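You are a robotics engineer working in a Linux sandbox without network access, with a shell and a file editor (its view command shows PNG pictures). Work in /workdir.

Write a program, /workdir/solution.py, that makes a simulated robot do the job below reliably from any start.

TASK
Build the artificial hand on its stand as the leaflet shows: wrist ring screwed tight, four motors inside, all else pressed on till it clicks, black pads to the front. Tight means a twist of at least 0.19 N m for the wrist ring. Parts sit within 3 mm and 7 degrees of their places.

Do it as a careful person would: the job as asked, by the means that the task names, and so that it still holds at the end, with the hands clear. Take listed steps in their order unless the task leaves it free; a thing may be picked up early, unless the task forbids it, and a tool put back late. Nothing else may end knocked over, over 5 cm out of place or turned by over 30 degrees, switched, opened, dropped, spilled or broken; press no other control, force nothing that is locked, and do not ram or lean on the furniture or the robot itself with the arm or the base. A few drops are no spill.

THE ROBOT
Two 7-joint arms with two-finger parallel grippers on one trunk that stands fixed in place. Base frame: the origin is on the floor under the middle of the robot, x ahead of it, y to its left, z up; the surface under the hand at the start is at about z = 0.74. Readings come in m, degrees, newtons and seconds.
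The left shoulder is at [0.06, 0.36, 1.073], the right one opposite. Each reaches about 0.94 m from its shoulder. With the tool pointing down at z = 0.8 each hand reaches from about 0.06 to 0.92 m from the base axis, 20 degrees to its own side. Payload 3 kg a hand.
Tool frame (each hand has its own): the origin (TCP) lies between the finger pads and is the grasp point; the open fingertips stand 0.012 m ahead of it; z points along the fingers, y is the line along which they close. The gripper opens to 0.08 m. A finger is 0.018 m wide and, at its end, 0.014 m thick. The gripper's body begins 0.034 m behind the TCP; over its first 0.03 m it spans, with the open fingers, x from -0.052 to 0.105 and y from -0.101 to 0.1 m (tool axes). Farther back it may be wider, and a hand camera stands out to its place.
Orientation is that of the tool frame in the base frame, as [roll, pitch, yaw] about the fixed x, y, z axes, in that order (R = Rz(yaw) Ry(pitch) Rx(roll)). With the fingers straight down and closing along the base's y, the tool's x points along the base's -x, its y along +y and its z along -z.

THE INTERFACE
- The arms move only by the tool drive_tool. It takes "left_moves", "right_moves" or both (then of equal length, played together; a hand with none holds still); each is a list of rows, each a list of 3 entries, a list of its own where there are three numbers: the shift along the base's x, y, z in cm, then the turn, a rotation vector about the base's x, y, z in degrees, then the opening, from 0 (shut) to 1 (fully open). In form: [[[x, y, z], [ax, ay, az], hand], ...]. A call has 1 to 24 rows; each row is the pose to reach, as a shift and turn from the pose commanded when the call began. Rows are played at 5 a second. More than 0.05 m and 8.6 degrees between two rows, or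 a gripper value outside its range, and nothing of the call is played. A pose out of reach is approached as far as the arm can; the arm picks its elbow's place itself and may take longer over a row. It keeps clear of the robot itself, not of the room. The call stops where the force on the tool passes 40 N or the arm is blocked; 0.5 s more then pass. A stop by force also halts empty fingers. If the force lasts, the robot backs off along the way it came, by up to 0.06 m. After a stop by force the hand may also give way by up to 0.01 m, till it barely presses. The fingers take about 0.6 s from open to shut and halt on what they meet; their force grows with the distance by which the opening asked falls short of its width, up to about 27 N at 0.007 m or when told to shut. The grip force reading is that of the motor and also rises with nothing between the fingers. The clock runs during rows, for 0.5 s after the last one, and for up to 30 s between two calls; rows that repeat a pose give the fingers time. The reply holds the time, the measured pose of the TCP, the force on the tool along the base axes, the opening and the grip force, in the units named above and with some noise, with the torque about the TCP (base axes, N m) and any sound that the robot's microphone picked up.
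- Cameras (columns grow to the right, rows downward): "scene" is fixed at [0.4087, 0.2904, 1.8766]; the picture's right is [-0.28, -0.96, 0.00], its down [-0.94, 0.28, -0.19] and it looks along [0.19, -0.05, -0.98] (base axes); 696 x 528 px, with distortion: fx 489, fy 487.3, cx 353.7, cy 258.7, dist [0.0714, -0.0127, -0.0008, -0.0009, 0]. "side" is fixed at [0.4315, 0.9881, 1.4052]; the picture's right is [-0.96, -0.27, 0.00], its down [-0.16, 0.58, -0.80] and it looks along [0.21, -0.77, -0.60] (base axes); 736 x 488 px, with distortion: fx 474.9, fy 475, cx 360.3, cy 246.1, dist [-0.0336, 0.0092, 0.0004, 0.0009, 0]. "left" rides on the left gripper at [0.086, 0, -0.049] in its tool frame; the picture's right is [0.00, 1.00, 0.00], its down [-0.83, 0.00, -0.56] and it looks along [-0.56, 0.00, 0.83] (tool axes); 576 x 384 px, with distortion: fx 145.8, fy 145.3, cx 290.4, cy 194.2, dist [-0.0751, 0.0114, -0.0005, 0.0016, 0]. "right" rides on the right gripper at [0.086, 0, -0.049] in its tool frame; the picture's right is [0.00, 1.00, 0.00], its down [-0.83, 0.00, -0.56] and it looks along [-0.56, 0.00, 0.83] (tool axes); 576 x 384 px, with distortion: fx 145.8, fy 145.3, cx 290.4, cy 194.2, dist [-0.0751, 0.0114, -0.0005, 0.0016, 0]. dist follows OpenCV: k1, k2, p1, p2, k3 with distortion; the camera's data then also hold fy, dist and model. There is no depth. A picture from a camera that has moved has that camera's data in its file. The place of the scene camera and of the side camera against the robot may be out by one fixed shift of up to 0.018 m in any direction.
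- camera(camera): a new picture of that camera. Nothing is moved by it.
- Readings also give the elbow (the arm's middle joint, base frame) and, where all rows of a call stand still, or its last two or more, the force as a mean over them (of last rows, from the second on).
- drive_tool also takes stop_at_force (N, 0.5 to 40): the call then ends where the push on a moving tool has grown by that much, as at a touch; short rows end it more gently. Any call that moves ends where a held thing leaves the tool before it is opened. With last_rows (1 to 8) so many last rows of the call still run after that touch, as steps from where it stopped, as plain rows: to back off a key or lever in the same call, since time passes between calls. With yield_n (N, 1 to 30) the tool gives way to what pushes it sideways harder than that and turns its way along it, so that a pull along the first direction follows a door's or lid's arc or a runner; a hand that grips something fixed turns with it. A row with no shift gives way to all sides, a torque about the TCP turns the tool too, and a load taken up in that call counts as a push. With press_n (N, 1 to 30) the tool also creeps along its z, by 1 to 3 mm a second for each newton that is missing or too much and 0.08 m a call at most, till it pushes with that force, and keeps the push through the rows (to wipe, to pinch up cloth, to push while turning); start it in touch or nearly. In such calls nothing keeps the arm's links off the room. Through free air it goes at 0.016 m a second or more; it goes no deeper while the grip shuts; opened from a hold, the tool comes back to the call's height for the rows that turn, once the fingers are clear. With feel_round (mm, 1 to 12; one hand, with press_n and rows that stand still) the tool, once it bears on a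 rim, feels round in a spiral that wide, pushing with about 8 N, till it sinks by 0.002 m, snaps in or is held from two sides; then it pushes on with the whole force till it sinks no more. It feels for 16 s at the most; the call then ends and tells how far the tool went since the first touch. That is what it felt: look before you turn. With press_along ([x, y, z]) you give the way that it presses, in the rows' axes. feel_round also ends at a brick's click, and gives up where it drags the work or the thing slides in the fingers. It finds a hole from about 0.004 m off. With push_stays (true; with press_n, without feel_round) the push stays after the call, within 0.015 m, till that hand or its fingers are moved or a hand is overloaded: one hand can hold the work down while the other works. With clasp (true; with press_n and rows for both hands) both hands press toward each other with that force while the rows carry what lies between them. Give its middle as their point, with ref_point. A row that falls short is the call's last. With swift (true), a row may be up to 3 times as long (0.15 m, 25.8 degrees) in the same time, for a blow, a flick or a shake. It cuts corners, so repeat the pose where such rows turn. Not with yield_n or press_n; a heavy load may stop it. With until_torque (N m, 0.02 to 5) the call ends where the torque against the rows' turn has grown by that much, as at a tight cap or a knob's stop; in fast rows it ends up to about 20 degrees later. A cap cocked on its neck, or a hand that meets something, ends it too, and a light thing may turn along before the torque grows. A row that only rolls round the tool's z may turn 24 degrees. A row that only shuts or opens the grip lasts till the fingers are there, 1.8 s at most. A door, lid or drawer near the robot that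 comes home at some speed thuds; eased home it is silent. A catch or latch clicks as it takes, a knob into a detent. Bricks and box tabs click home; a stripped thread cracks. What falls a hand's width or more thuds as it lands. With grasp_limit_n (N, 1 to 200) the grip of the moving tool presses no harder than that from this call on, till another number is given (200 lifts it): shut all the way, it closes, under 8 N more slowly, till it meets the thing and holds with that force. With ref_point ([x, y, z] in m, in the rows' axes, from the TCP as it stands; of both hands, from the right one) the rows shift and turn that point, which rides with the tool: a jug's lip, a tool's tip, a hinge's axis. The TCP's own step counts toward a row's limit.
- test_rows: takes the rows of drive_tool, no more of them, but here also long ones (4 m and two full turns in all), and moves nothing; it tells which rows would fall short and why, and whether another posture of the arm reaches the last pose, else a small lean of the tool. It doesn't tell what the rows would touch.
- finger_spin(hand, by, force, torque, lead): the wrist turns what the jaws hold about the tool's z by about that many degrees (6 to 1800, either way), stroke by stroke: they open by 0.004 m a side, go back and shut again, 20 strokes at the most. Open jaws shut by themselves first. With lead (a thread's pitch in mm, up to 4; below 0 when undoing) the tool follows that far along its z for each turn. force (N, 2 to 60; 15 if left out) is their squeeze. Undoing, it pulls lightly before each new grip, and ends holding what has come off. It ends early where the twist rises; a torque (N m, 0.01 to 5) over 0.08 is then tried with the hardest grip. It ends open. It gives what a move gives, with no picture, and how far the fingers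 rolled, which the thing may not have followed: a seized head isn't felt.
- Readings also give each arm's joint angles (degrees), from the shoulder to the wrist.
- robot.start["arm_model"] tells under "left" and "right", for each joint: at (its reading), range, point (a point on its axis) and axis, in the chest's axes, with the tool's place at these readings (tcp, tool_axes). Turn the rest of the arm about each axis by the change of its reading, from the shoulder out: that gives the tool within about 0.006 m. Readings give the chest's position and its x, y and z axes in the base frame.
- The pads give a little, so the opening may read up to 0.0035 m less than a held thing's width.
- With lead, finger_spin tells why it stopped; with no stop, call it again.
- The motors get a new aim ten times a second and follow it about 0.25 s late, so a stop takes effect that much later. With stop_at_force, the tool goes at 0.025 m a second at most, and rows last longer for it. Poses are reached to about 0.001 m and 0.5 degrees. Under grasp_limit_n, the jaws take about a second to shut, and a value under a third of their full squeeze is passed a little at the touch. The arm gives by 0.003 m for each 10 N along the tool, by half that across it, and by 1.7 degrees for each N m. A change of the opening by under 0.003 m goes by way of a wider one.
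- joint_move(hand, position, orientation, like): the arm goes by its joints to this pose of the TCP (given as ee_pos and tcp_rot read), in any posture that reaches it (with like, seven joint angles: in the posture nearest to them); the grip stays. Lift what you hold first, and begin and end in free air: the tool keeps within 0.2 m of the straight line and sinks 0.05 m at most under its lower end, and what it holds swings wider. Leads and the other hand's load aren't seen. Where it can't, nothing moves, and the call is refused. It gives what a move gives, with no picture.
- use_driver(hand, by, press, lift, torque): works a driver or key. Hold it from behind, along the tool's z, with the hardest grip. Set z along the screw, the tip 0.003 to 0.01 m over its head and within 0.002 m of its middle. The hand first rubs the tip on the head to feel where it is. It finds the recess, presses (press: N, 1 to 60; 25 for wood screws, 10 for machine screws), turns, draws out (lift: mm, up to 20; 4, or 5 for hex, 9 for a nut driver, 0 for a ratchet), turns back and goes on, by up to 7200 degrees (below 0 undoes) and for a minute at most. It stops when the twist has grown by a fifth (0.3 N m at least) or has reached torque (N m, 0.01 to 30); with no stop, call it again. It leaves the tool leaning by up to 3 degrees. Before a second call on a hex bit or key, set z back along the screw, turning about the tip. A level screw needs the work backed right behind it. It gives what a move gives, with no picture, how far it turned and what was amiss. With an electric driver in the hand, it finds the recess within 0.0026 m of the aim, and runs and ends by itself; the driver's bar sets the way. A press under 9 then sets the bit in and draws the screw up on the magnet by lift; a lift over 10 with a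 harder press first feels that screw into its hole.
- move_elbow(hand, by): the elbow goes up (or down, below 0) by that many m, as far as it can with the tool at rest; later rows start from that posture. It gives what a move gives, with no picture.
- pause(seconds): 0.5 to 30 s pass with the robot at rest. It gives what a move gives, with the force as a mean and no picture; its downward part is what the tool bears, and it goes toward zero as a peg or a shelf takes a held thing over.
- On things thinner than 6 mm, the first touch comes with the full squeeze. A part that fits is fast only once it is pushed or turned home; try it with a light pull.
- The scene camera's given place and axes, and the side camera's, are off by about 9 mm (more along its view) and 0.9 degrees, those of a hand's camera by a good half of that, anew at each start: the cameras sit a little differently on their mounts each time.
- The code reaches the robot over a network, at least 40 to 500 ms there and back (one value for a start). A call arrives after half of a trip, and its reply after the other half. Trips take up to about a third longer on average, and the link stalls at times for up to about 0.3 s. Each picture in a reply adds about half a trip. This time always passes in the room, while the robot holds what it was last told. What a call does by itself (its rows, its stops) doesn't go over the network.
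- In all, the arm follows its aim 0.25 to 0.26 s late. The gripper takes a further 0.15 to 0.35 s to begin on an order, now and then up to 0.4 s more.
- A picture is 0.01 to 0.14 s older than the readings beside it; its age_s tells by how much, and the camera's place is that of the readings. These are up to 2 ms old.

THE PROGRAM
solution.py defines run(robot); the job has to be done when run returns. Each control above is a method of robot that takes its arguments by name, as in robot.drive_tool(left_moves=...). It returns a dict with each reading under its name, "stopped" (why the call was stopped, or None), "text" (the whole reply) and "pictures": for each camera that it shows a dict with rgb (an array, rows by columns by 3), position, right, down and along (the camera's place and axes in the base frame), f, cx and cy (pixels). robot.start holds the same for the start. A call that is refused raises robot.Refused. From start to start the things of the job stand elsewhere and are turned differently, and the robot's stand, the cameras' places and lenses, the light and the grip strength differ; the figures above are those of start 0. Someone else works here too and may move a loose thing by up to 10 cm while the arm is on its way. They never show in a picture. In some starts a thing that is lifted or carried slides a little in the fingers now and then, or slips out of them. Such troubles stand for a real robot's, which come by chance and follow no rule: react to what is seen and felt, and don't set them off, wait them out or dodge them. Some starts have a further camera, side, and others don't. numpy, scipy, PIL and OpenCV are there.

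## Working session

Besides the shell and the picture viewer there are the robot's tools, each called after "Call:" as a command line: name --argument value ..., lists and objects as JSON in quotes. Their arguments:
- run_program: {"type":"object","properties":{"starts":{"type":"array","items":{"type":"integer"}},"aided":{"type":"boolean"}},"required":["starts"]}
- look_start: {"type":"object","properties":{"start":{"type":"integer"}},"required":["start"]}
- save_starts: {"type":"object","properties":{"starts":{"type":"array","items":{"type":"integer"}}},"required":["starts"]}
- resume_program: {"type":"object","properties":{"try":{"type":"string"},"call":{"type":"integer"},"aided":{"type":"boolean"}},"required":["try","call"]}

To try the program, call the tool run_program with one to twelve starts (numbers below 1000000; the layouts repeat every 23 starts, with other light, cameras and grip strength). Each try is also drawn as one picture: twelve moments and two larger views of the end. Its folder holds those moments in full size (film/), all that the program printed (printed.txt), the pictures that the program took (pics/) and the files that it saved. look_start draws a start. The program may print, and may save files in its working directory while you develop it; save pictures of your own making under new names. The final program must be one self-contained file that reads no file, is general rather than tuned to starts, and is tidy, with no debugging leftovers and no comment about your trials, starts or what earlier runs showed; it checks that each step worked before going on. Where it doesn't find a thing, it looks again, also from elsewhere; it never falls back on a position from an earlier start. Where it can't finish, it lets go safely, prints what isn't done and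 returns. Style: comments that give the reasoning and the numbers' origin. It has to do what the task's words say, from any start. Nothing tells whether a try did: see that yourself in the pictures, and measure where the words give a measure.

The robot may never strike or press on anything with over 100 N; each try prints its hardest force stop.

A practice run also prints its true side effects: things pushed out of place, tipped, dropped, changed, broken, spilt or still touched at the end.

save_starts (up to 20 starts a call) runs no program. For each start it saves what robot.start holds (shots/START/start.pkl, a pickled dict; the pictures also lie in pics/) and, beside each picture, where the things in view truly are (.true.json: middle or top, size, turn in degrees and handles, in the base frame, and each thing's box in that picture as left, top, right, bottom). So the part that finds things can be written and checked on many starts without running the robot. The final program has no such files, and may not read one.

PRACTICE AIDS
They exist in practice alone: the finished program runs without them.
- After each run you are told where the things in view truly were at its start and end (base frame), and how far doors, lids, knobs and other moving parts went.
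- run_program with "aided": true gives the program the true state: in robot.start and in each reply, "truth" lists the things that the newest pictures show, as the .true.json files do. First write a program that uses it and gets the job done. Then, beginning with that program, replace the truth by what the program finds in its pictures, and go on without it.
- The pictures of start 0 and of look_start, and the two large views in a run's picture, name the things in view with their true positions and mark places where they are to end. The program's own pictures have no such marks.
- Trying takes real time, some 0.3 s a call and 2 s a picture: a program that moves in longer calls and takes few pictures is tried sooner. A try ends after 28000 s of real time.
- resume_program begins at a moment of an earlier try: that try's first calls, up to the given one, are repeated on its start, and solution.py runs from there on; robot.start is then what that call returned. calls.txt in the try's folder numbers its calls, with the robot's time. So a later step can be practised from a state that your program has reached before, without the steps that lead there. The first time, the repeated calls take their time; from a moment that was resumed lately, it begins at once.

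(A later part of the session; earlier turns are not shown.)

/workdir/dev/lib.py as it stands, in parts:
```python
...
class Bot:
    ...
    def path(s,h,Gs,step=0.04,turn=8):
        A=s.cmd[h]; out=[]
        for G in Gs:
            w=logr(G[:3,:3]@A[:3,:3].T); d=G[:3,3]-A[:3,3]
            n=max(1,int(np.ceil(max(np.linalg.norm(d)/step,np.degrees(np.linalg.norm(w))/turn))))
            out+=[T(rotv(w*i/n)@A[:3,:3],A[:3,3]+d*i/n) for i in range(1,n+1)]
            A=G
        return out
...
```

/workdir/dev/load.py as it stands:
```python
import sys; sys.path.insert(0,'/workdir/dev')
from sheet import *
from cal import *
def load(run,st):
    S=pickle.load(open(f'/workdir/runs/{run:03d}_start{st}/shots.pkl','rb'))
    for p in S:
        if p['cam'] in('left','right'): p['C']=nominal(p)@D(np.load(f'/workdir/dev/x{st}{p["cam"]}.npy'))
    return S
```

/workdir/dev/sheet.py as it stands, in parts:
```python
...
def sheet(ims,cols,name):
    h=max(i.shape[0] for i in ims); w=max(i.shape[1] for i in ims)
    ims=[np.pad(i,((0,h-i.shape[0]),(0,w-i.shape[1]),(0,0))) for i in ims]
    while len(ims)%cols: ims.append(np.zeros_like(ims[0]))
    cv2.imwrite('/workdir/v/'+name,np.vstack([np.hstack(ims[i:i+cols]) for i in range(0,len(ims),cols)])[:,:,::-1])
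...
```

```bash
cd /workdir; cat dev/geo.py dev/models.py dev/fitall.py; cat solution.py
```

```text
import sys; sys.path.insert(0,'/workdir/dev')
from load import *
from scipy.spatial import ConvexHull
def rect(z,hx,hy,r=0,cx=0,cy=0):
    if r<=0: return [(cx+a*hx,cy+b*hy,z) for a in(-1,1) for b in(-1,1)]
    return [(cx+a*(hx-r+r*np.cos(t)),cy+b*(hy-r+r*np.sin(t)),z) for a in(-1,1) for b in(-1,1) for t in(0,np.pi/4,np.pi/2)]
def circ(z,r,cx=0,cy=0,n=20):
    r=r*(1+(np.pi/n)**2/3)
    return [(cx+r*np.cos(t),cy+r*np.sin(t),z) for t in np.arange(n)*2*np.pi/n]
def box(z0,z1,hx,hy,cx=0,cy=0,r=0): return rect(z0,hx,hy,r,cx,cy)+rect(z1,hx,hy,r,cx,cy)
def rod(z0,z1,r,cx=0,cy=0,n=20): return circ(z0,r,cx,cy,n)+circ(z1,r,cx,cy,n)
def peg(z0,z1,hx,hy,cx=0,cy=0): return box(z0,z1-0.8,hx,hy,cx,cy)+rect(z1,hx-0.8,hy-0.8,0,cx,cy)
class Shape:
    def __init__(s,pieces):
        s.mat=np.array([m for m,_ in pieces]+['none']); V=[];PL=[];E=[];EF=[];EP=[];s.first=[];nv=npl=0
        for k,(m,v) in enumerate(pieces):
            v=np.array(v,float)*1e-3; h=ConvexHull(v)
            _,idx,inv=np.unique(np.round(h.equations*[1e3,1e3,1e3,1e5]),axis=0,return_index=True,return_inverse=True); inv=inv.ravel()
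            for f,(tri,nb) in enumerate(zip(h.simplices,h.neighbors)):
                for c in range(3):
                    if nb[c]>f and inv[f]!=inv[nb[c]]: E.append(np.delete(tri,c)+nv); EF.append((inv[f]+npl,inv[nb[c]]+npl)); EP.append(k)
            s.first.append(npl); V.append(v); PL.append(h.equations[idx]); nv+=len(v); npl+=len(idx)
        s.V=np.vstack(V); s.PL=np.vstack(PL); s.E=np.array(E); s.EF=np.array(EF); s.EP=np.array(EP)
    def cast(s,o,d):
        den=d@s.PL[:,:3].T; num=-(s.PL[:,:3]@o+s.PL[:,3]); t=num/np.where(den==0,1e-12,den)
        t0=np.maximum.reduceat(np.where(den<0,t,-np.inf),s.first,1); t1=np.minimum.reduceat(np.where(den>=0,t,np.inf),s.first,1)
        t0=np.where((t0<t1)&(t0>0),t0,np.inf); k=t0.argmin(1); t=t0.min(1)
        return np.where(np.isfinite(t),k,-1),t
    def contour(s,o,step):
        f=s.PL[:,:3]@o+s.PL[:,3]>0; e=np.flatnonzero(f[s.EF[:,0]]!=f[s.EF[:,1]])
        A,B=s.V[s.E[e,0]],s.V[s.E[e,1]]; m=np.cross(B-A,A-o); L=np.linalg.norm(m,axis=1)/np.linalg.norm(A-o,axis=1)
        cum=np.cumsum(L); at=np.arange(step/2,cum[-1],step); i=np.searchsorted(cum,at); t=1-(cum[i]-at)/L[i]
        P=A[i]+t[:,None]*(B-A)[i]; m=m[i]/np.linalg.norm(m[i],axis=1)[:,None]; e=e[i]
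        m*=np.sign((m*(s.PL[s.EF[e,0],:3]+s.PL[s.EF[e,1],:3])).sum(1))[:,None]
        ki,_=s.cast(o,P-3e-4*m-o); ko,to=s.cast(o,P+4e-4*m-o)
        ok=(ki==s.EP[e])&(s.mat[ko]!=s.mat[ki])&(to>1-0.004/np.linalg.norm(P-o,axis=1))&(s.mat[ki]!='skip')&(s.mat[ko]!='skip')
        return P[ok],m[ok],e[ok],t[ok],s.mat[ki[ok]],s.mat[ko[ok]]
def grip_shape(w):
    w*=500
    P=[('robot',box(-110,-33,33,103,r=12))]
    for sg in(-1,1):
        P.append(('robot',box(-11,13,10.5,8,0,sg*(w+7.5))))
        P.append(('robot',rect(-11,10.5,7,0,0,sg*(w+10))+rect(-34,12,8,0,0,sg*(w+20))))
    return Shape(P)
def inv(M): return np.linalg.inv(M)
def app(M,X): return X@M[:3,:3].T+M[:3,3]
def measure(p,uv,n,L,mi,mo):
    if 'fl' not in p:
        I=p['rgb'].astype(np.float32); p['fl']=I
    s=np.arange(-L-1,L+1.01,0.5); tg=n[:,::-1]*[1,-1]
    pr=0
    for a in(-0.6,0.6):
        q=(uv[:,None]+a*tg[:,None]+s[None,:,None]*n[:,None]).astype(np.float32)
        pr=pr+cv2.remap(p['fl'],q[...,0],q[...,1],cv2.INTER_CUBIC)/2
    g=pr[:,2:]-pr[:,:-2]; s=s[1:-1]
    lum=g.mean(-1); ch=np.linalg.norm(g-lum[...,None],axis=-1)
    dark_in=np.isin(mi,('black','hole')); dark_out=np.isin(mo,('black','hole'))&~dark_in
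    lum=np.where(dark_in[:,None],np.maximum(lum,0),np.where(dark_out[:,None],np.maximum(-lum,0),lum))
    st=np.hypot(lum,2*ch)
    pk=(st[:,1:-1]>=st[:,:-2])&(st[:,1:-1]>st[:,2:])
    sc=np.where(pk,np.sqrt(st[:,1:-1])*np.exp(-0.5*(s[1:-1]/(0.7*L))**2),0); k=sc.argmax(1)+1; r=np.arange(len(k))
    a,b,c=st[r,k-1],st[r,k],st[r,k+1]
    off=s[k]+0.25*(a-c)/np.minimum(a-2*b+c,-1e-6)
    w=np.where(sc.max(1)>0,b*b/(b*b+10**2),0)
    return np.where(w>0,off,0),w
def observe(sh,P,p,L,px=2.0):
    C=p['C']; o=app(inv(P),C[:3,3]); step=px*np.linalg.norm(o-sh.V.mean(0))/p['f']
    X,m,e,t,mi,mo=sh.contour(o,step); W=app(P,X); Wm=m@P[:3,:3].T
    Xc=app(inv(C),W); ok=Xc[:,2]>0.4*np.linalg.norm(Xc,axis=1)
    uv=pix(p,Xc); ok&=(uv>6).all(1)&(uv<[570,378]).all(1)
    if 'gs' not in p: p['gs']=grip_shape(p[p['cam']+'_width'])
    Ti=inv(p['T'+p['cam']]); oo=app(Ti,C[:3,3]); ok&=p['gs'].cast(oo,app(Ti,W)-oo)[1]>1
    X,W,Wm,e,t,mi,mo,uv=[a[ok] for a in(X,W,Wm,e,t,mi,mo,uv)]
    if len(X)==0: return None
    tg=proj(p,C,W+1e-4*np.cross(Wm,W-C[:3,3]))-uv; n=tg[:,::-1]*[1,-1]; n/=np.linalg.norm(n,axis=1)[:,None]
    n*=np.sign(((proj(p,C,W+1e-4*Wm)-uv)*n).sum(1))[:,None]
    off,w=measure(p,uv,n,L,mi,mo)
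    return dict(X=X,e=e,t=t,uv=uv,n=n,off=off,w=w)
def overlay(sh,P,p,k=5,size=400):
    ob=observe(sh,P,p,2,1.5)
    if ob is None: return np.zeros((size,size,3),np.uint8)
    lo,hi=ob['uv'].min(0),ob['uv'].max(0); c=(lo+hi)/2; k=size/((hi-lo).max()+14)
    M=np.array([[-k,0,size/2+k*c[0]],[0,-k,size/2+k*c[1]]])
    im=cv2.warpAffine(p['rgb'],M,(size,size),flags=cv2.INTER_CUBIC); im=np.clip(255*(im/255.)**0.7,0,255).astype(np.uint8)
    for q,o,w in zip(ob['uv']@M[:,:2].T+M[:,2],ob['off'],ob['w']):
        cv2.circle(im,tuple(np.round(q*8).astype(int)),8,(0,255,0) if abs(o)<0.6 and w>0.2 else (255,0,0),-1,cv2.LINE_AA,3)
    return im
def fit_shape(build,par,groups,fixed=(),Ls=(6,4,4,3,3,2,2,1.5,1.5,1.5),sig=1.5,quiet=False):
    "groups: [pose, pictures, free dofs]"
    names=[k for k in par if k not in fixed]; par=dict(par); par0=dict(par)
    for it,L in enumerate(Ls):
        sh=Shape(build(**par)); dV=[]
        for k in names: dV.append((np.vstack([v for _,v in build(**{**par,k:par[k]+0.01})])*1e-3-sh.V)/0.01)
        n=len(names)+6*len(groups); H=np.zeros((n,n)); g=np.zeros(n); res=[]
        for gi,(P,pics,dof) in enumerate(groups):
            for p in pics:
                ob=observe(sh,P,p,L)
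                if ob is None: continue
                J=np.zeros((len(ob['X']),n)); f=lambda Q,X:((proj(p,p['C'],app(Q,X))-ob['uv'])*ob['n']).sum(1)
                a,b=sh.E[ob['e']].T; t=ob['t'][:,None]
                for j,d in enumerate(dV): J[:,j]=f(P,ob['X']+0.01*((1-t)*d[a]+t*d[b]))/0.01
                for j in dof:
                    x=np.zeros(6); x[j]=1e-5 if j<3 else 1e-2*np.pi/180; J[:,len(names)+6*gi+j]=f(P@D(x),ob['X'])/1e-2
                w=ob['w']/(1+(ob['off']/(L/3))**2); H+=J.T@(w[:,None]*J); g+=J.T@(w*ob['off']); res.append(ob['off'][ob['w']>0.3])
        for j,k in enumerate(names):
            ww=(1/sig**2)*(1 if it>1 else 100); H[j,j]+=ww; g[j]+=ww*(par0[k]-par[k])
        x=np.linalg.solve(H+1e-3*np.eye(n),g)
        for j,k in enumerate(names): par[k]+=x[j]
        for gi,G in enumerate(groups): G[0]=G[0]@D(x[len(names)+6*gi:][:6]*([1e-3]*3+[np.pi/180]*3))
    if not quiet:
        sd=np.sqrt(np.diag(np.linalg.inv(H+1e-3*np.eye(n))))
        print('med',np.median(np.abs(np.concatenate(res))).round(3),', '.join(f'{k}={par[k]:.1f}'+('?' if sd[j]>0.7 else '') for j,k in enumerate(names)))
        for P,_,_ in groups: print('   ',np.round(P[:3,3]*1e3,1),np.round(Rot.from_matrix(P[:3,:3]).as_euler('xyz',degrees=True),1))
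    return par
def calib_on(items,x0=np.zeros(6),Ls=(3,3,2,2,1.5,1.5,1.5)):
    "items: [shape, pose, pictures, dofs]"
    x=np.array(x0,float); sc=np.array([1e-3]*3+[np.pi/180]*3)
    for L in Ls:
        n=6+6*len(items); H=np.zeros((n,n)); g=np.zeros(n); res=[]
        for gi,(sh,P,pics,dof) in enumerate(items):
            for p in pics:
                p['C']=nominal(p)@D(x); ob=observe(sh,P,p,L)
                if ob is None: continue
                J=np.zeros((len(ob['X']),n)); f=lambda C,Q:((proj(p,C,app(Q,ob['X']))-ob['uv'])*ob['n']).sum(1)/1e-2
                for j in range(6):
                    d=np.eye(6)[j]*sc*1e-2; J[:,j]=f(nominal(p)@D(x+d),P)
                    if j in dof: J[:,6+6*gi+j]=f(p['C'],P@D(d))
                w=ob['w']/(1+(ob['off']/(L/3))**2); w*=min(1,60/w.sum()); H+=J.T@(w[:,None]*J); g+=J.T@(w*ob['off']); res.append(ob['off'][ob['w']>0.3])
        d=np.linalg.solve(H+1e-3*np.eye(n),g); x+=d[:6]*sc
        for gi,it in enumerate(items): it[1]=it[1]@D(d[6+6*gi:][:6]*sc)
    print('med',np.median(np.abs(np.concatenate(res))).round(3),np.round(x/sc,2),'sd',np.round(np.sqrt(np.diag(np.linalg.inv(H+1e-3*np.eye(n))))[:6],2),np.round(items[0][1][:3,3]*1e3,1))
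    return x
from geo import *
def stand(R=59.5,r1=19,z1=36,r2=14.2,z2=51,px=9,py=6,z3=74,lx=21.5,ly=5.5,lc=-44):
    return [('metal',rod(0,11,R,n=48)+circ(12,R-1,n=48)),('metal',rod(12,z1,r1)),('metal',rod(z1,z2,r2)),('steel',peg(z2,z3,px,py)),('black',box(11,12.3,lx,ly,0,lc))]
def link(hx=8.3,hy=9,h=41,c=1.5,px=3.2,py=4,pz=49.5,ax=6,a0=13,a1=34,ay=1.3):
    return [('white',rect(0,hx-c,hy-c,1.5)+box(c,h-2*c,hx,hy,r=2.5)+rect(h,hx-c,hy-c,1.5)),('steel',peg(h,pz,px,py)),('black',box(a0,a1,ax,1+ay/2,0,-hy-ay/2+1))]
def tip(hx=8.3,hy=8.5,z1=11,z2=29,y2=-2.3,hx2=8,hy2=8.5,z3=39,y3=-5,hx3=6.7,hy3=7,z4=43,y4=-6,hx4=4,hy4=4,a0=15,a1=39,ay0=-10,ay1=-13,ax=5.5):
    return [('white',box(0,z1,hx,hy,r=2)),('white',rect(z1,hx,hy,2)+rect(z2,hx2,hy2,2,0,y2)+rect(z3,hx3,hy3,2,0,y3)+rect(z4,hx4,hy4,2,0,y4)),
            ('black',rect(a0,ax,1.5,0,0,ay0+1.5)+rect(a1,ax,1.5,0,0,ay1+1.5))]
def ttip(hx=10,hy=10,z1=9,z2=24,y2=-2,hx2=10,hy2=10,z3=32,y3=-4,hx3=8,hy3=8,z4=36,y4=-5,hx4=5,hy4=5,a0=12,a1=32,ay0=-11.5,ay1=-13.5,ax=7):
    return [('yellow' if m=='white' else m,v) for m,v in tip(hx,hy,z1,z2,y2,hx2,hy2,z3,y3,hx3,hy3,z4,y4,hx4,hy4,a0,a1,ay0,ay1,ax)]
def tlink(hx=10,hy=10.5,z1=11,h=35,x2=12,hx2=10,px=3.2,py=4,pz=43.5,pxc=12,a0=14,a1=28,ax=6.5,ax0=1.5,ax1=8.5,ay=1.3):
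    return [('yellow',rect(0,hx-1.5,hy-1.5,1.5)+box(1.5,z1,hx,hy,r=2.5)),('yellow',rect(z1,hx,hy,2.5)+rect(h-1.5,hx2,hy,2.5,x2)+rect(h,hx2-1.5,hy-1.5,1.5,x2)),('steel',peg(h,pz,px,py,pxc)),
            ('black',rect(a0,ax,1+ay/2,0,ax0,-hy-ay/2+1)+rect(a1,ax,1+ay/2,0,ax1,-hy-ay/2+1))]
def motor(r=6,z1=22,h=34): return [('mirror',rod(0,z1,r,n=16)),('gold',rod(z1,h-1,r,n=16)+circ(h,r-1,n=16))]
def batt(hx=16,hy=6,h=45,lx=13,l0=22,l1=37): return [('orange',box(0,h,hx,hy)),('black',box(l0,l1,lx,hy+0.2))]
def ring(R=22,h=20,r=14): return [('blue',rod(0,h,R,n=24)),('any',rod(h-1,h+0.05,r,n=24))]
def bar(hx=42,hy=15,h=19,c=1.5,p=21,k0=20,k1=25,k2=28,k3=25,kx=9.5,ky=11,px=3.2,py=4,pz=8.5,ax=38,a0=3,a1=16,ay=1.5):
    P=[('dark',rect(0,hx-c,hy-c,1.5)+box(c,h-c,hx,hy,r=3)+rect(h,hx-c,hy-c,1.5)),('black',box(a0,a1,ax,1+ay/2,0,-hy-ay/2+1))]
    for i,k in enumerate((k0,k1,k2,k3)): P+=[('dark',box(h-1,k,kx,ky,(i-1.5)*p)),('steel',peg(k,k+pz,px,py,(i-1.5)*p))]
    return P
def palm(hx=43.6,hy=14.8,h=75,c=2.5,z2=64,hx2=44,hy2=16,z1=33,hx1=42,hy1=15.5,bx=24,by=13.6,p=21,r=6.1,ay=19,a0=17.5,a1=36,a2=65,ax0=19,ax1=33,ax2=36,kx=19.6,ky=35,k0=32.5,k1=55,lx=69,ly=12,lc=-4,lz=33,lz1=27,lz0=8,lx0=28,tx=57,tz=43,px=3.3,py=4.5,wall=2.6):
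    P=[('white',rect(0,bx,by,4)+rect(z1,hx1,hy1,4)+rect(z2,hx2,hy2,4)+rect(h-c,hx,hy,4)+rect(h,hx-c,hy-c,2)),
       ('black',sum([rect(z,a,3,0,0,-ay+3) for z,a in((a0,ax0),(a1,ax1),(a2,ax2))],[])),
       ('dark',box(k0,k1,kx,(ky-13)/2,0,(ky+13)/2)),('black',box(k1-1,k1+0.05,kx-wall,(ky-wall-18.5)/2,0,(ky-wall+18.5)/2)),
       ('white',box(lz1,lz-1.5,(lx-30)/2,ly,(lx+30)/2,lc,r=3)+rect(lz,(lx-33)/2,ly-1.5,2,(lx+30)/2,lc)+rect(lz0,2,ly-2,0,lx0,lc)),('steel',peg(lz,tz,px,py,tx,lc))]
    return P+[('hole',rod(h-1,h+0.05,r,(i-1.5)*p,n=16)) for i in range(4)]
def defaults(f):
    import inspect; return {k:float(v.default) for k,v in inspect.signature(f).parameters.items()}
def at(x,y,yaw,z=0.74): return T(Rz(yaw),[x,y,z])
from models import *
S4=load(4,0); S5=load(5,0); S=load(6,0); S3=load(6,3)
PL=(0,1,5); ALL=range(6); ims=[]
def go(f,groups,fixed=(),show=3,**k):
    print(f.__name__)
    par=fit_shape(f,defaults(f),groups,fixed,**k); sh=Shape(f(**par))
    for P,pics,_ in groups:
        for p in pics[:show]: ims.append(overlay(sh,P,p,size=330))
for w in sys.argv[1:]:
    if w=='stand': go(stand,[[at(.760,.110,-90),[S4[i] for i in(8,11,1,2,3,4,5,6,7,9,10,12,13,14,15)],(0,1,2,5)]],Ls=(4,3,3,2,2,1.5,1.5),sig=3)
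    if w=='palm': go(palm,[[at(.555,-.022,0),[S[29],S[30]],PL],[at(.555,-.026,180),[S[32],S[33]],PL],[at(.7125,.199,-7),S4[10:16]+load(9,0)[:1],PL],[S[34]['Tleft']@T(DOWN@Rz(180),[0,-0.002,0.068]),[S[34]],ALL],[S[28]['Tleft']@T(DOWN,[0,0.002,0.068]),[S[28]],ALL]],sig=2,show=2)
    if w=='link': go(link,[[at(.555,-.024,0),[S[12],S[13]],PL],[at(.555,-.026,180),[S[15],S[16]],PL],[at(.553,.416,73),S4[24:30],PL]],show=2)
    if w=='tip': go(tip,[[at(.552,-.026,90),S5[34:38],PL],[at(.558,-.025,-90),S5[39:43],PL]],show=3)
    if w=='tlink': go(tlink,[[at(.548,-.024,0),S3[10:12],PL],[at(.561,-.026,180),S3[13:15],PL],[at(.847,.356,-148),S4[16:20],PL]],show=2)
    if w=='motor': go(motor,[[at(.555,-.025,0),S[19:21],(0,1)]])
    if w=='batt': go(batt,[[at(.554,-.025,0),S[1:3],PL],[at(.555,-.025,180),S[4:6],PL]],show=1)
    if w=='ring': go(ring,[[at(.555,.225,0),[S5[8]],(0,1)],[at(.591,.129,0),[S4[0],S4[10],S4[27],S4[13],S4[14]],(0,1)]],show=2)
    if w=='bar': go(bar,[[T(Ry(-7),[.556,-.025,.7455]),S3[2:4],ALL],[T(Rz(180)@Ry(7),[.555,-.026,.7455]),S3[5:7],ALL],[at(.874,.087,126),[S4[i] for i in(16,17,18,19,20,21,22,23,1,2,3,4,5)],PL]],show=2,sig=3)
    if w=='ttip': go(ttip,[[at(.548,-.166,13),[S[i] for i in(1,12,19,15)]+[S5[i] for i in(36,41,37)],PL],[at(.555,-.024,0),[S[24]],PL],[at(.555,-.026,180),[S[26]],PL]],show=4,sig=4,Ls=(6,6,5,4,4,3,3,2,2,1.5,1.5))
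sheet(ims,6,'a.png')
import sys; sys.path.insert(0,'/workdir/dev')
from ex import *
def run(robot):
    b=Ex(robot); c=np.array([0.5,-0.1,0.98])
    b.go('right',P(c,c[2],0),grip=0.5)
    R=Rz(-90)@Ry(-56)@DOWN
    def cam(d,dx,dz):
        G=T(R,c+[dx,d,dz]-R@CAM[:3,3]); b.go('left',G,hold=2,grip=1); b.shot('left')
    b.go('left',P((0.5,0.3),1.02,-90,20)); cam(0.3,0,0.034); cam(0.24,0,0.034); cam(0.24,-0.09,0.034); cam(0.24,0.05,0.034); cam(0.26,0,-0.06); cam(0.3,0,0.15)
    for az in (90,-90,180):
        cam(0.34,0,0.034); b.go('right',P(c,c[2],az/2)); b.go('right',P(c,c[2],az)); cam(0.26,0,0.034); cam(0.26,0,-0.06); cam(0.34,0,0.034); b.go('right',P(c,c[2],az/2)); b.go('right',P(c,c[2],0))
    b.save()
    # how true are readings and commands?
    b.shots=[]; b.go('right',P((0.4,-0.45),1.0,0)); h='left'; b.go(h,P((0.5,0.3),1.02,-90,0)); b.go(h,P((0.76,0.1),0.9,-90,0)); b.cmd[h]=G=b.pose(h)
    rng=np.random.default_rng(0)
    for k in range(24):
        d=rng.normal(size=3)*(0.0005 if k<8 else 0.003 if k<16 else 0.012); d[2]=abs(d[2])
        b.move(h,T(G[:3,:3],G[:3,3]+d),hold=1); b.shot(h)
    b.save('jit.pkl')
```

View /workdir/start0/pics/000_scene.png

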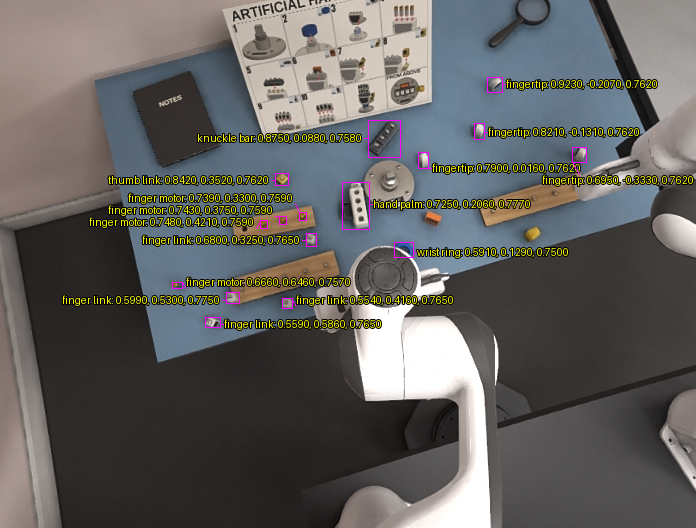

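View /workdir/start0/pics/000_left.png

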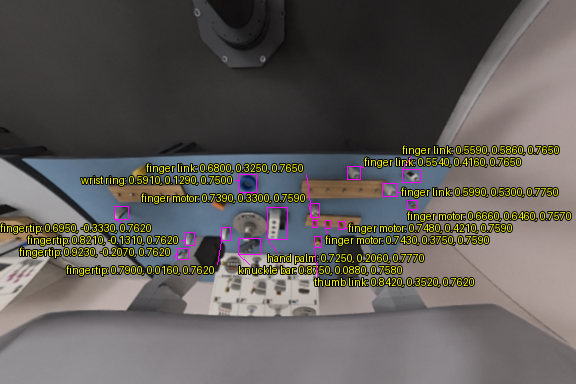

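```bash
cd /workdir; ls -la v | head -40; ls shots/0 shots/0/*; python -c "
import json
t=json.load(open('shots/0/pics/000_scene.true.json')) if __import__('os').path.exists('shots/0/pics/000_scene.true.json') else None
print(json.dumps(t)[:5000])
"; df -h /workdir | tail -1; free -m
```

```text
total 10896
drwxr-xr-x 2 agent agent    4096 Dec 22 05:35 .
drwxr-xr-x 8 agent agent    4096 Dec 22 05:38 ..
-rw-r--r-- 1 agent agent 1624752 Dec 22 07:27 a.png
-rw-r--r-- 1 agent agent 1320216 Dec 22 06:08 b.png
-rw-r--r-- 1 agent agent 1575426 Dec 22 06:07 m0.png
-rw-r--r-- 1 agent agent 2967582 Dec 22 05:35 m1.png
-rw-r--r-- 1 agent agent 2925852 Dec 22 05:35 m2.png
-rw-r--r-- 1 agent agent  722273 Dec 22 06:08 m3.png
shots/0/start.pkl

shots/0:
pics
start.pkl

shots/0/pics:
000_left.json
000_left.png
000_left.true.json
000_right.json
000_right.png
000_right.true.json
000_scene.json
000_scene.png
000_scene.true.json
000_side.json
000_side.png
000_side.true.json
{"time_s": 0.0, "things": [{"name": "finger motor", "centre": [0.666, 0.646, 0.757], "size": [0.012, 0.012, 0.034], "yaw": 47.0, "tilt": 0, "foot_top_z": [0.74, 0.774], "box": [172, 282, 182, 288]}, {"name": "finger motor", "centre": [0.748, 0.421, 0.759], "size": [0.012, 0.012, 0.034], "yaw": -95.0, "tilt": 0, "foot_top_z": [0.742, 0.776], "box": [260, 220, 267, 228]}, {"name": "finger motor", "centre": [0.743, 0.375, 0.759], "size": [0.012, 0.012, 0.034], "yaw": -95.0, "tilt": 0, "foot_top_z": [0.742, 0.776], "box": [279, 216, 286, 224]}, {"name": "finger motor", "centre": [0.739, 0.33, 0.759], "size": [0.012, 0.012, 0.034], "yaw": -95.0, "tilt": 0, "foot_top_z": [0.742, 0.776], "box": [299, 212, 306, 220]}, {"name": "wrist ring", "centre": [0.591, 0.129, 0.75], "size": [0.044, 0.044, 0.02], "yaw": 103.0, "tilt": 0,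 "foot_top_z": [0.74, 0.76], "box": [394, 242, 413, 257]}, {"name": "hand palm", "centre": [0.725, 0.206, 0.777], "size": [0.113, 0.054, 0.075], "yaw": -7.0, "tilt": 0, "foot_top_z": [0.74, 0.815], "box": [342, 182, 369, 229]}, {"name": "knuckle bar", "centre": [0.875, 0.088, 0.758], "size": [0.088, 0.033, 0.037], "yaw": 126.0, "tilt": 0, "foot_top_z": [0.74, 0.777], "box": [368, 120, 400, 157]}, {"name": "finger link", "centre": [0.68, 0.325, 0.765], "size": [0.018, 0.02, 0.05], "yaw": 144.0, "tilt": 0, "foot_top_z": [0.74, 0.79], "box": [306, 233, 316, 246]}, {"name": "fingertip", "centre": [0.79, 0.016, 0.762], "size": [0.018, 0.024, 0.044], "yaw": 99.0, "tilt": 0, "foot_top_z": [0.74, 0.784], "box": [418, 152, 428, 168]}, {"name": "finger link", "centre": [0.554, 0.416, 0.765], "size": [0.018, 0.02, 0.05], "yaw": 73.0, "tilt": 0, "foot_top_z": [0.74, 0.79], "box": [282, 298, 292, 308]}, {"name": "fingertip", "centre": [0.821, -0.131, 0.762], "size": [0.018, 0.024, 0.044], "yaw": 142.0, "tilt": 0, "foot_top_z": [0.74, 0.784], "box": [474, 123, 484, 139]}, {"name": "finger link", "centre": [0.599, 0.53, 0.775], "size": [0.018, 0.02, 0.05], "yaw": 177.0, "tilt": 0, "foot_top_z": [0.75, 0.8], "box": [226, 292, 239, 303]}, {"name": "fingertip", "centre": [0.695, -0.333, 0.762], "size": [0.018, 0.024, 0.044], "yaw": 138.0, "tilt": 0, "foot_top_z": [0.74, 0.784], "box": [572, 147, 586, 162]}, {"name": "finger link", "centre": [0.559, 0.586, 0.765], "size": [0.018, 0.02, 0.05], "yaw": -44.0, "tilt": 0, "foot_top_z": [0.74, 0.79], "box": [205, 317, 220, 327]}, {"name": "fingertip", "centre": [0.923, -0.207, 0.762], "size": [0.018, 0.024, 0.044], "yaw": -72.0, "tilt": 0, "foot_top_z": [0.74, 0.784], "box": [487, 77, 502, 92]}, {"name": "thumb link", "centre": [0.842, 0.352, 0.762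], "size": [0.033, 0.023, 0.044], "yaw": -148.0, "tilt": 0, "foot_top_z": [0.74, 0.784], "box": [275, 173, 288, 185]}]}
/dev/vda        252G  1.9G   80G   3% /
               total        used        free      shared  buff/cache   available
Mem:            3984         278        3765          13         128        3705
Swap:              0           0           0
```

```bash
cd /workdir; cat > dev/t.py <<'E'
from load import *
S=load(4,0)
print(len(S))
for i,p in enumerate(S): print(i,p['cam'],p['tag'],np.round(p['T'+p['cam']][:3,3],3) if p['cam'] in('left','right') else '')
sheet([S[i]['rgb'][::-1,::-1] for i in (0,8,11,16,24,27)],2,'a.png')
E
cd dev; python t.py
```

```text
32
0 left over [0.649 0.201 0.951]
1 left stand -120 [0.75  0.086 0.86 ]
2 left stand -80 [0.77  0.084 0.859]
3 left stand -40 [0.788 0.093 0.86 ]
4 left stand 0 [0.795 0.114 0.861]
5 left stand 40 [0.788 0.132 0.861]
6 left stand 80 [0.77  0.142 0.86 ]
7 left stand 40 [0.758 0.108 0.912]
8 left stand 0 [0.758 0.113 0.913]
9 left stand -40 [0.758 0.118 0.912]
10 left palm -120 [0.716 0.19  0.85 ]
11 left palm -80 [0.728 0.185 0.85 ]
12 left palm -40 [0.74  0.193 0.85 ]
13 left palm 0 [0.744 0.207 0.849]
14 left palm 40 [0.74  0.219 0.851]
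15 left palm 80 [0.729 0.226 0.85 ]
16 left leaflet [0.86 0.3  0.9 ]
17 left leaflet [0.89 0.3  0.96]
18 left leaflet [0.861 0.23  0.9  ]
19 left leaflet [0.89 0.23 0.96]
20 left leaflet [0.861 0.161 0.9  ]
21 left leaflet [0.889 0.159 0.96 ]
22 left leaflet [0.861 0.089 0.899]
23 left leaflet [0.89  0.091 0.96 ]
24 left link -120 [0.54  0.39  0.816]
25 left link -80 [0.559 0.387 0.814]
26 left link -40 [0.577 0.397 0.816]
27 left link 0 [0.584 0.416 0.814]
28 left link 40 [0.577 0.436 0.815]
29 left link 80 [0.56  0.445 0.815]
30 scene  
31 side  
```

View /workdir/v/a.png

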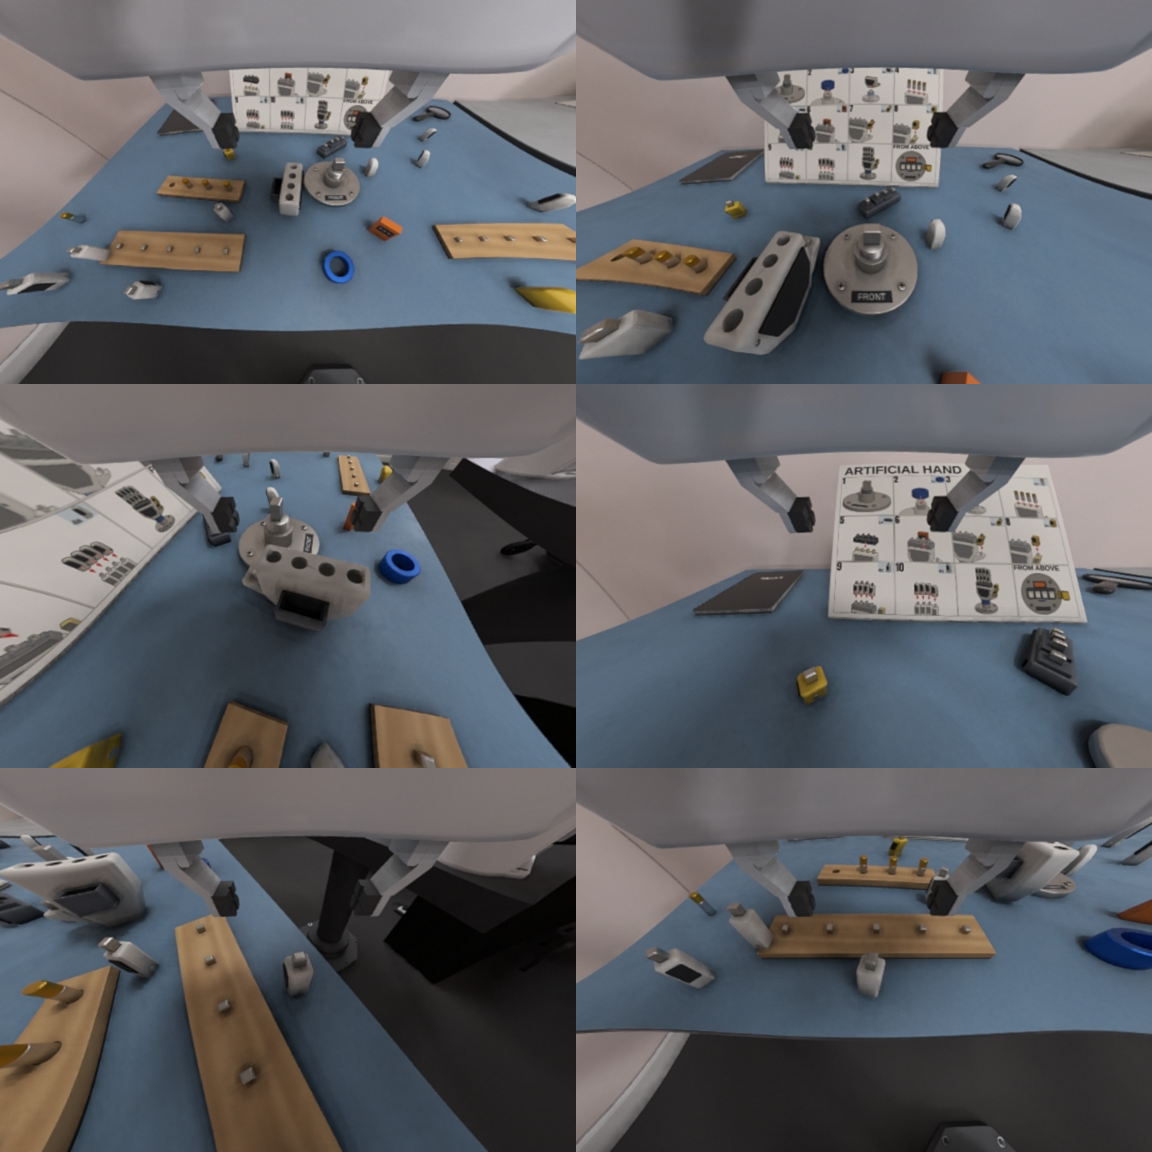

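```bash
cd /workdir; python -c "
import pickle,numpy as np
np.set_printoptions(precision=4,suppress=True,linewidth=200)
for s in (0,5):
    st=pickle.load(open(f'shots/{s}/start.pkl','rb'))
    print([k for k in st])
    for h in ('left','right'):
        m=st['arm_model'][h]
        for k in m: print(h,k,np.array(m[k]).tolist())
        print(st[h+'_elbow'],st[h+'_ee_pos'],st['chest position'],st['chest axes'])
"; ls runs/016_start0 runs/016_start0/pics | head -30; cat runs/016_start0/calls.txt | head -8
```

```text
['stopped', 'text', 'time', 'left_ee_pos', 'left_tcp_rot', 'left_ft_force', 'left_torque', 'left_width', 'left_gripper_force', 'left_joint angles', 'left_elbow', 'right_ee_pos', 'right_tcp_rot', 'right_ft_force', 'right_torque', 'right_width', 'right_gripper_force', 'right_joint angles', 'right_elbow', 'chest position', 'chest axes', 'pictures', 'arm_model']
left at [7.78, -20.15, 8.56, 142.28, 3.48, 57.71, 13.96]
left range [[-164.0, 164.0], [-99.0, 99.0], [-164.0, 164.0], [6.0, 174.0], [-164.0, 164.0], [-33.0, 179.0], [-209.0, 119.0]]
left point [[0.06, 0.36, 0.0], [0.06, 0.36, 0.0], [-0.0479, 0.3747, 0.2967], [0.0264, 0.3522, 0.3248], [0.3829, 0.2584, 0.1892], [0.3829, 0.2584, 0.1892], [0.4683, 0.2371, 0.0822]]
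left axis [[0.0, 0.0, -1.0], [0.1354, 0.9908, 0.0], [0.3413, -0.0467, -0.9388], [0.2724, 0.9608, 0.0513], [-0.8204, 0.2041, 0.5342], [0.2414, 0.9704, 0.0], [-0.0001, 0.0, 1.0]]
left slides [False, False, False, False, False, False, False]
left tcp [0.4683, 0.2371, -0.0178]
left tool_axes [[-1.0, 0.0001, 0.0], [0.0001, 1.0, 0.0], [0.0001, 0.0, -1.0]]
[0.0257, 0.3531, 1.3973] [0.4684, 0.2371, 1.055] [0.0, 0.0001, 1.0731] [[1.0, 0.0, 0.0], [0.0, 1.0, 0.0], [0.0, 0.0, 1.0]]
right at [10.28, -5.26, 5.3, 128.97, 0.58, 56.28, 15.23]
right range [[-164.0, 164.0], [-99.0, 99.0], [-164.0, 164.0], [6.0, 174.0], [-164.0, 164.0], [-33.0, 179.0], [-209.0, 119.0]]
right point [[0.06, -0.36, 0.0], [0.06, -0.36, 0.0], [0.0315, -0.3652, 0.3147], [0.1106, -0.3431, 0.3222], [0.4628, -0.2464, 0.1776], [0.4628, -0.2464, 0.1776], [0.5476, -0.2232, 0.0706]]
right axis [[0.0, 0.0, 1.0], [-0.1784, 0.984, 0.0], [-0.0902, -0.0164, 0.9958], [-0.2681, 0.9634, -0.0085], [0.8025, 0.2184, -0.5553], [-0.2626, 0.9649, 0.0], [-0.0001, 0.0, -1.0]]
right slides [False, False, False, False, False, False, False]
right tcp [0.5476, -0.2232, -0.0294]
right tool_axes [[-1.0, 0.0, 0.0001], [0.0, 1.0, 0.0], [-0.0001, 0.0, -1.0]]
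[0.1125, -0.3425, 1.3973] [0.5478, -0.2232, 1.0436] [0.0, 0.0001, 1.0731] [[1.0, 0.0, 0.0], [0.0, 1.0, 0.0], [0.0, 0.0, 1.0]]
['stopped', 'text', 'time', 'left_ee_pos', 'left_tcp_rot', 'left_ft_force', 'left_torque', 'left_width', 'left_gripper_force', 'left_joint angles', 'left_elbow', 'right_ee_pos', 'right_tcp_rot', 'right_ft_force', 'right_torque', 'right_width', 'right_gripper_force', 'right_joint angles', 'right_elbow', 'chest position', 'chest axes', 'pictures', 'arm_model']
left at [-52.48, -18.36, 0.52, 146.46, 0.21, 51.89, -52.1]
left range [[-164.0, 164.0], [-99.0, 99.0], [-164.0, 164.0], [6.0, 174.0], [-164.0, 164.0], [-33.0, 179.0], [-209.0, 119.0]]
left point [[0.06, 0.36, 0.0], [0.06, 0.36, 0.0], [-0.0006, 0.2811, 0.2999], [0.0477, 0.3427, 0.3259], [0.2648, 0.6212, 0.1538], [0.2648, 0.6212, 0.1538], [0.3188, 0.6906, 0.0468]]
left axis [[0.0, 0.0, -1.0], [-0.7931, 0.6091, 0.0], [0.1918, 0.2498, -0.9491], [-0.7878, 0.6159, 0.0029], [-0.4833, -0.621, 0.6171], [-0.7892, 0.6142, 0.0001], [0.0, -0.0001, 1.0]]
left slides [False, False, False, False, False, False, False]
left tcp [0.3188, 0.6906, -0.0532]
left tool_axes [[-1.0, 0.0, 0.0], [0.0, 1.0, 0.0001], [0.0, 0.0001, -1.0]]
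[0.0466, 0.3455, 1.3988] [0.3189, 0.6907, 1.0199] [-0.0001, -0.0, 1.0731] [[1.0, 0.0, 0.0], [0.0, 1.0, 0.0], [0.0, 0.0, 1.0]]
right at [29.49, -4.71, 4.92, 128.51, 0.49, 56.18, 34.12]
right range [[-164.0, 164.0], [-99.0, 99.0], [-164.0, 164.0], [6.0, 174.0], [-164.0, 164.0], [-33.0, 179.0], [-209.0, 119.0]]
right point [[0.06, -0.36, 0.0], [0.06, -0.36, 0.0], [0.0374, -0.3728, 0.3149], [0.1052, -0.3263, 0.3217], [0.407, -0.121, 0.1765], [0.407, -0.121, 0.1765], [0.4798, -0.0716, 0.0695]]
right axis [[0.0, 0.0, 1.0], [-0.4923, 0.8704, 0.0], [-0.0715, -0.0404, 0.9966], [-0.5648, 0.8252, -0.007], [0.6878, 0.466, -0.5566], [-0.5609, 0.8279, 0.0], [0.0, 0.0001, -1.0]]
right slides [False, False, False, False, False, False, False]
right tcp [0.4798, -0.0716, -0.0305]
right tool_axes [[-1.0, 0.0, 0.0], [0.0, 1.0, 0.0001], [0.0, 0.0001, -1.0]]
[0.1076, -0.3249, 1.3966] [0.4798, -0.0716, 1.0426] [-0.0001, -0.0, 1.0731] [[1.0, 0.0, 0.0], [0.0, 1.0, 0.0], [0.0, 0.0, 1.0]]
runs/016_start0:
calls.txt
film
film.png
jit.pkl
pics
printed.txt
shots.pkl
solution.py

runs/016_start0/pics:
000_left.json
000_left.png
000_right.json
000_right.png
000_scene.json
000_scene.png
000_side.json
000_side.png
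005_left.json
005_left.png
007_left.json
007_left.png
009_left.json
009_left.png
012_left.json
012_left.png
014_left.json
014_left.png
017_left.json
1 1.5 s drive_tool
2 4.8 s drive_tool
3 7.0 s drive_tool
4 7.3 s camera
5 9.1 s drive_tool
6 9.4 s camera
7 11.4 s drive_tool
8 11.7 s camera
```

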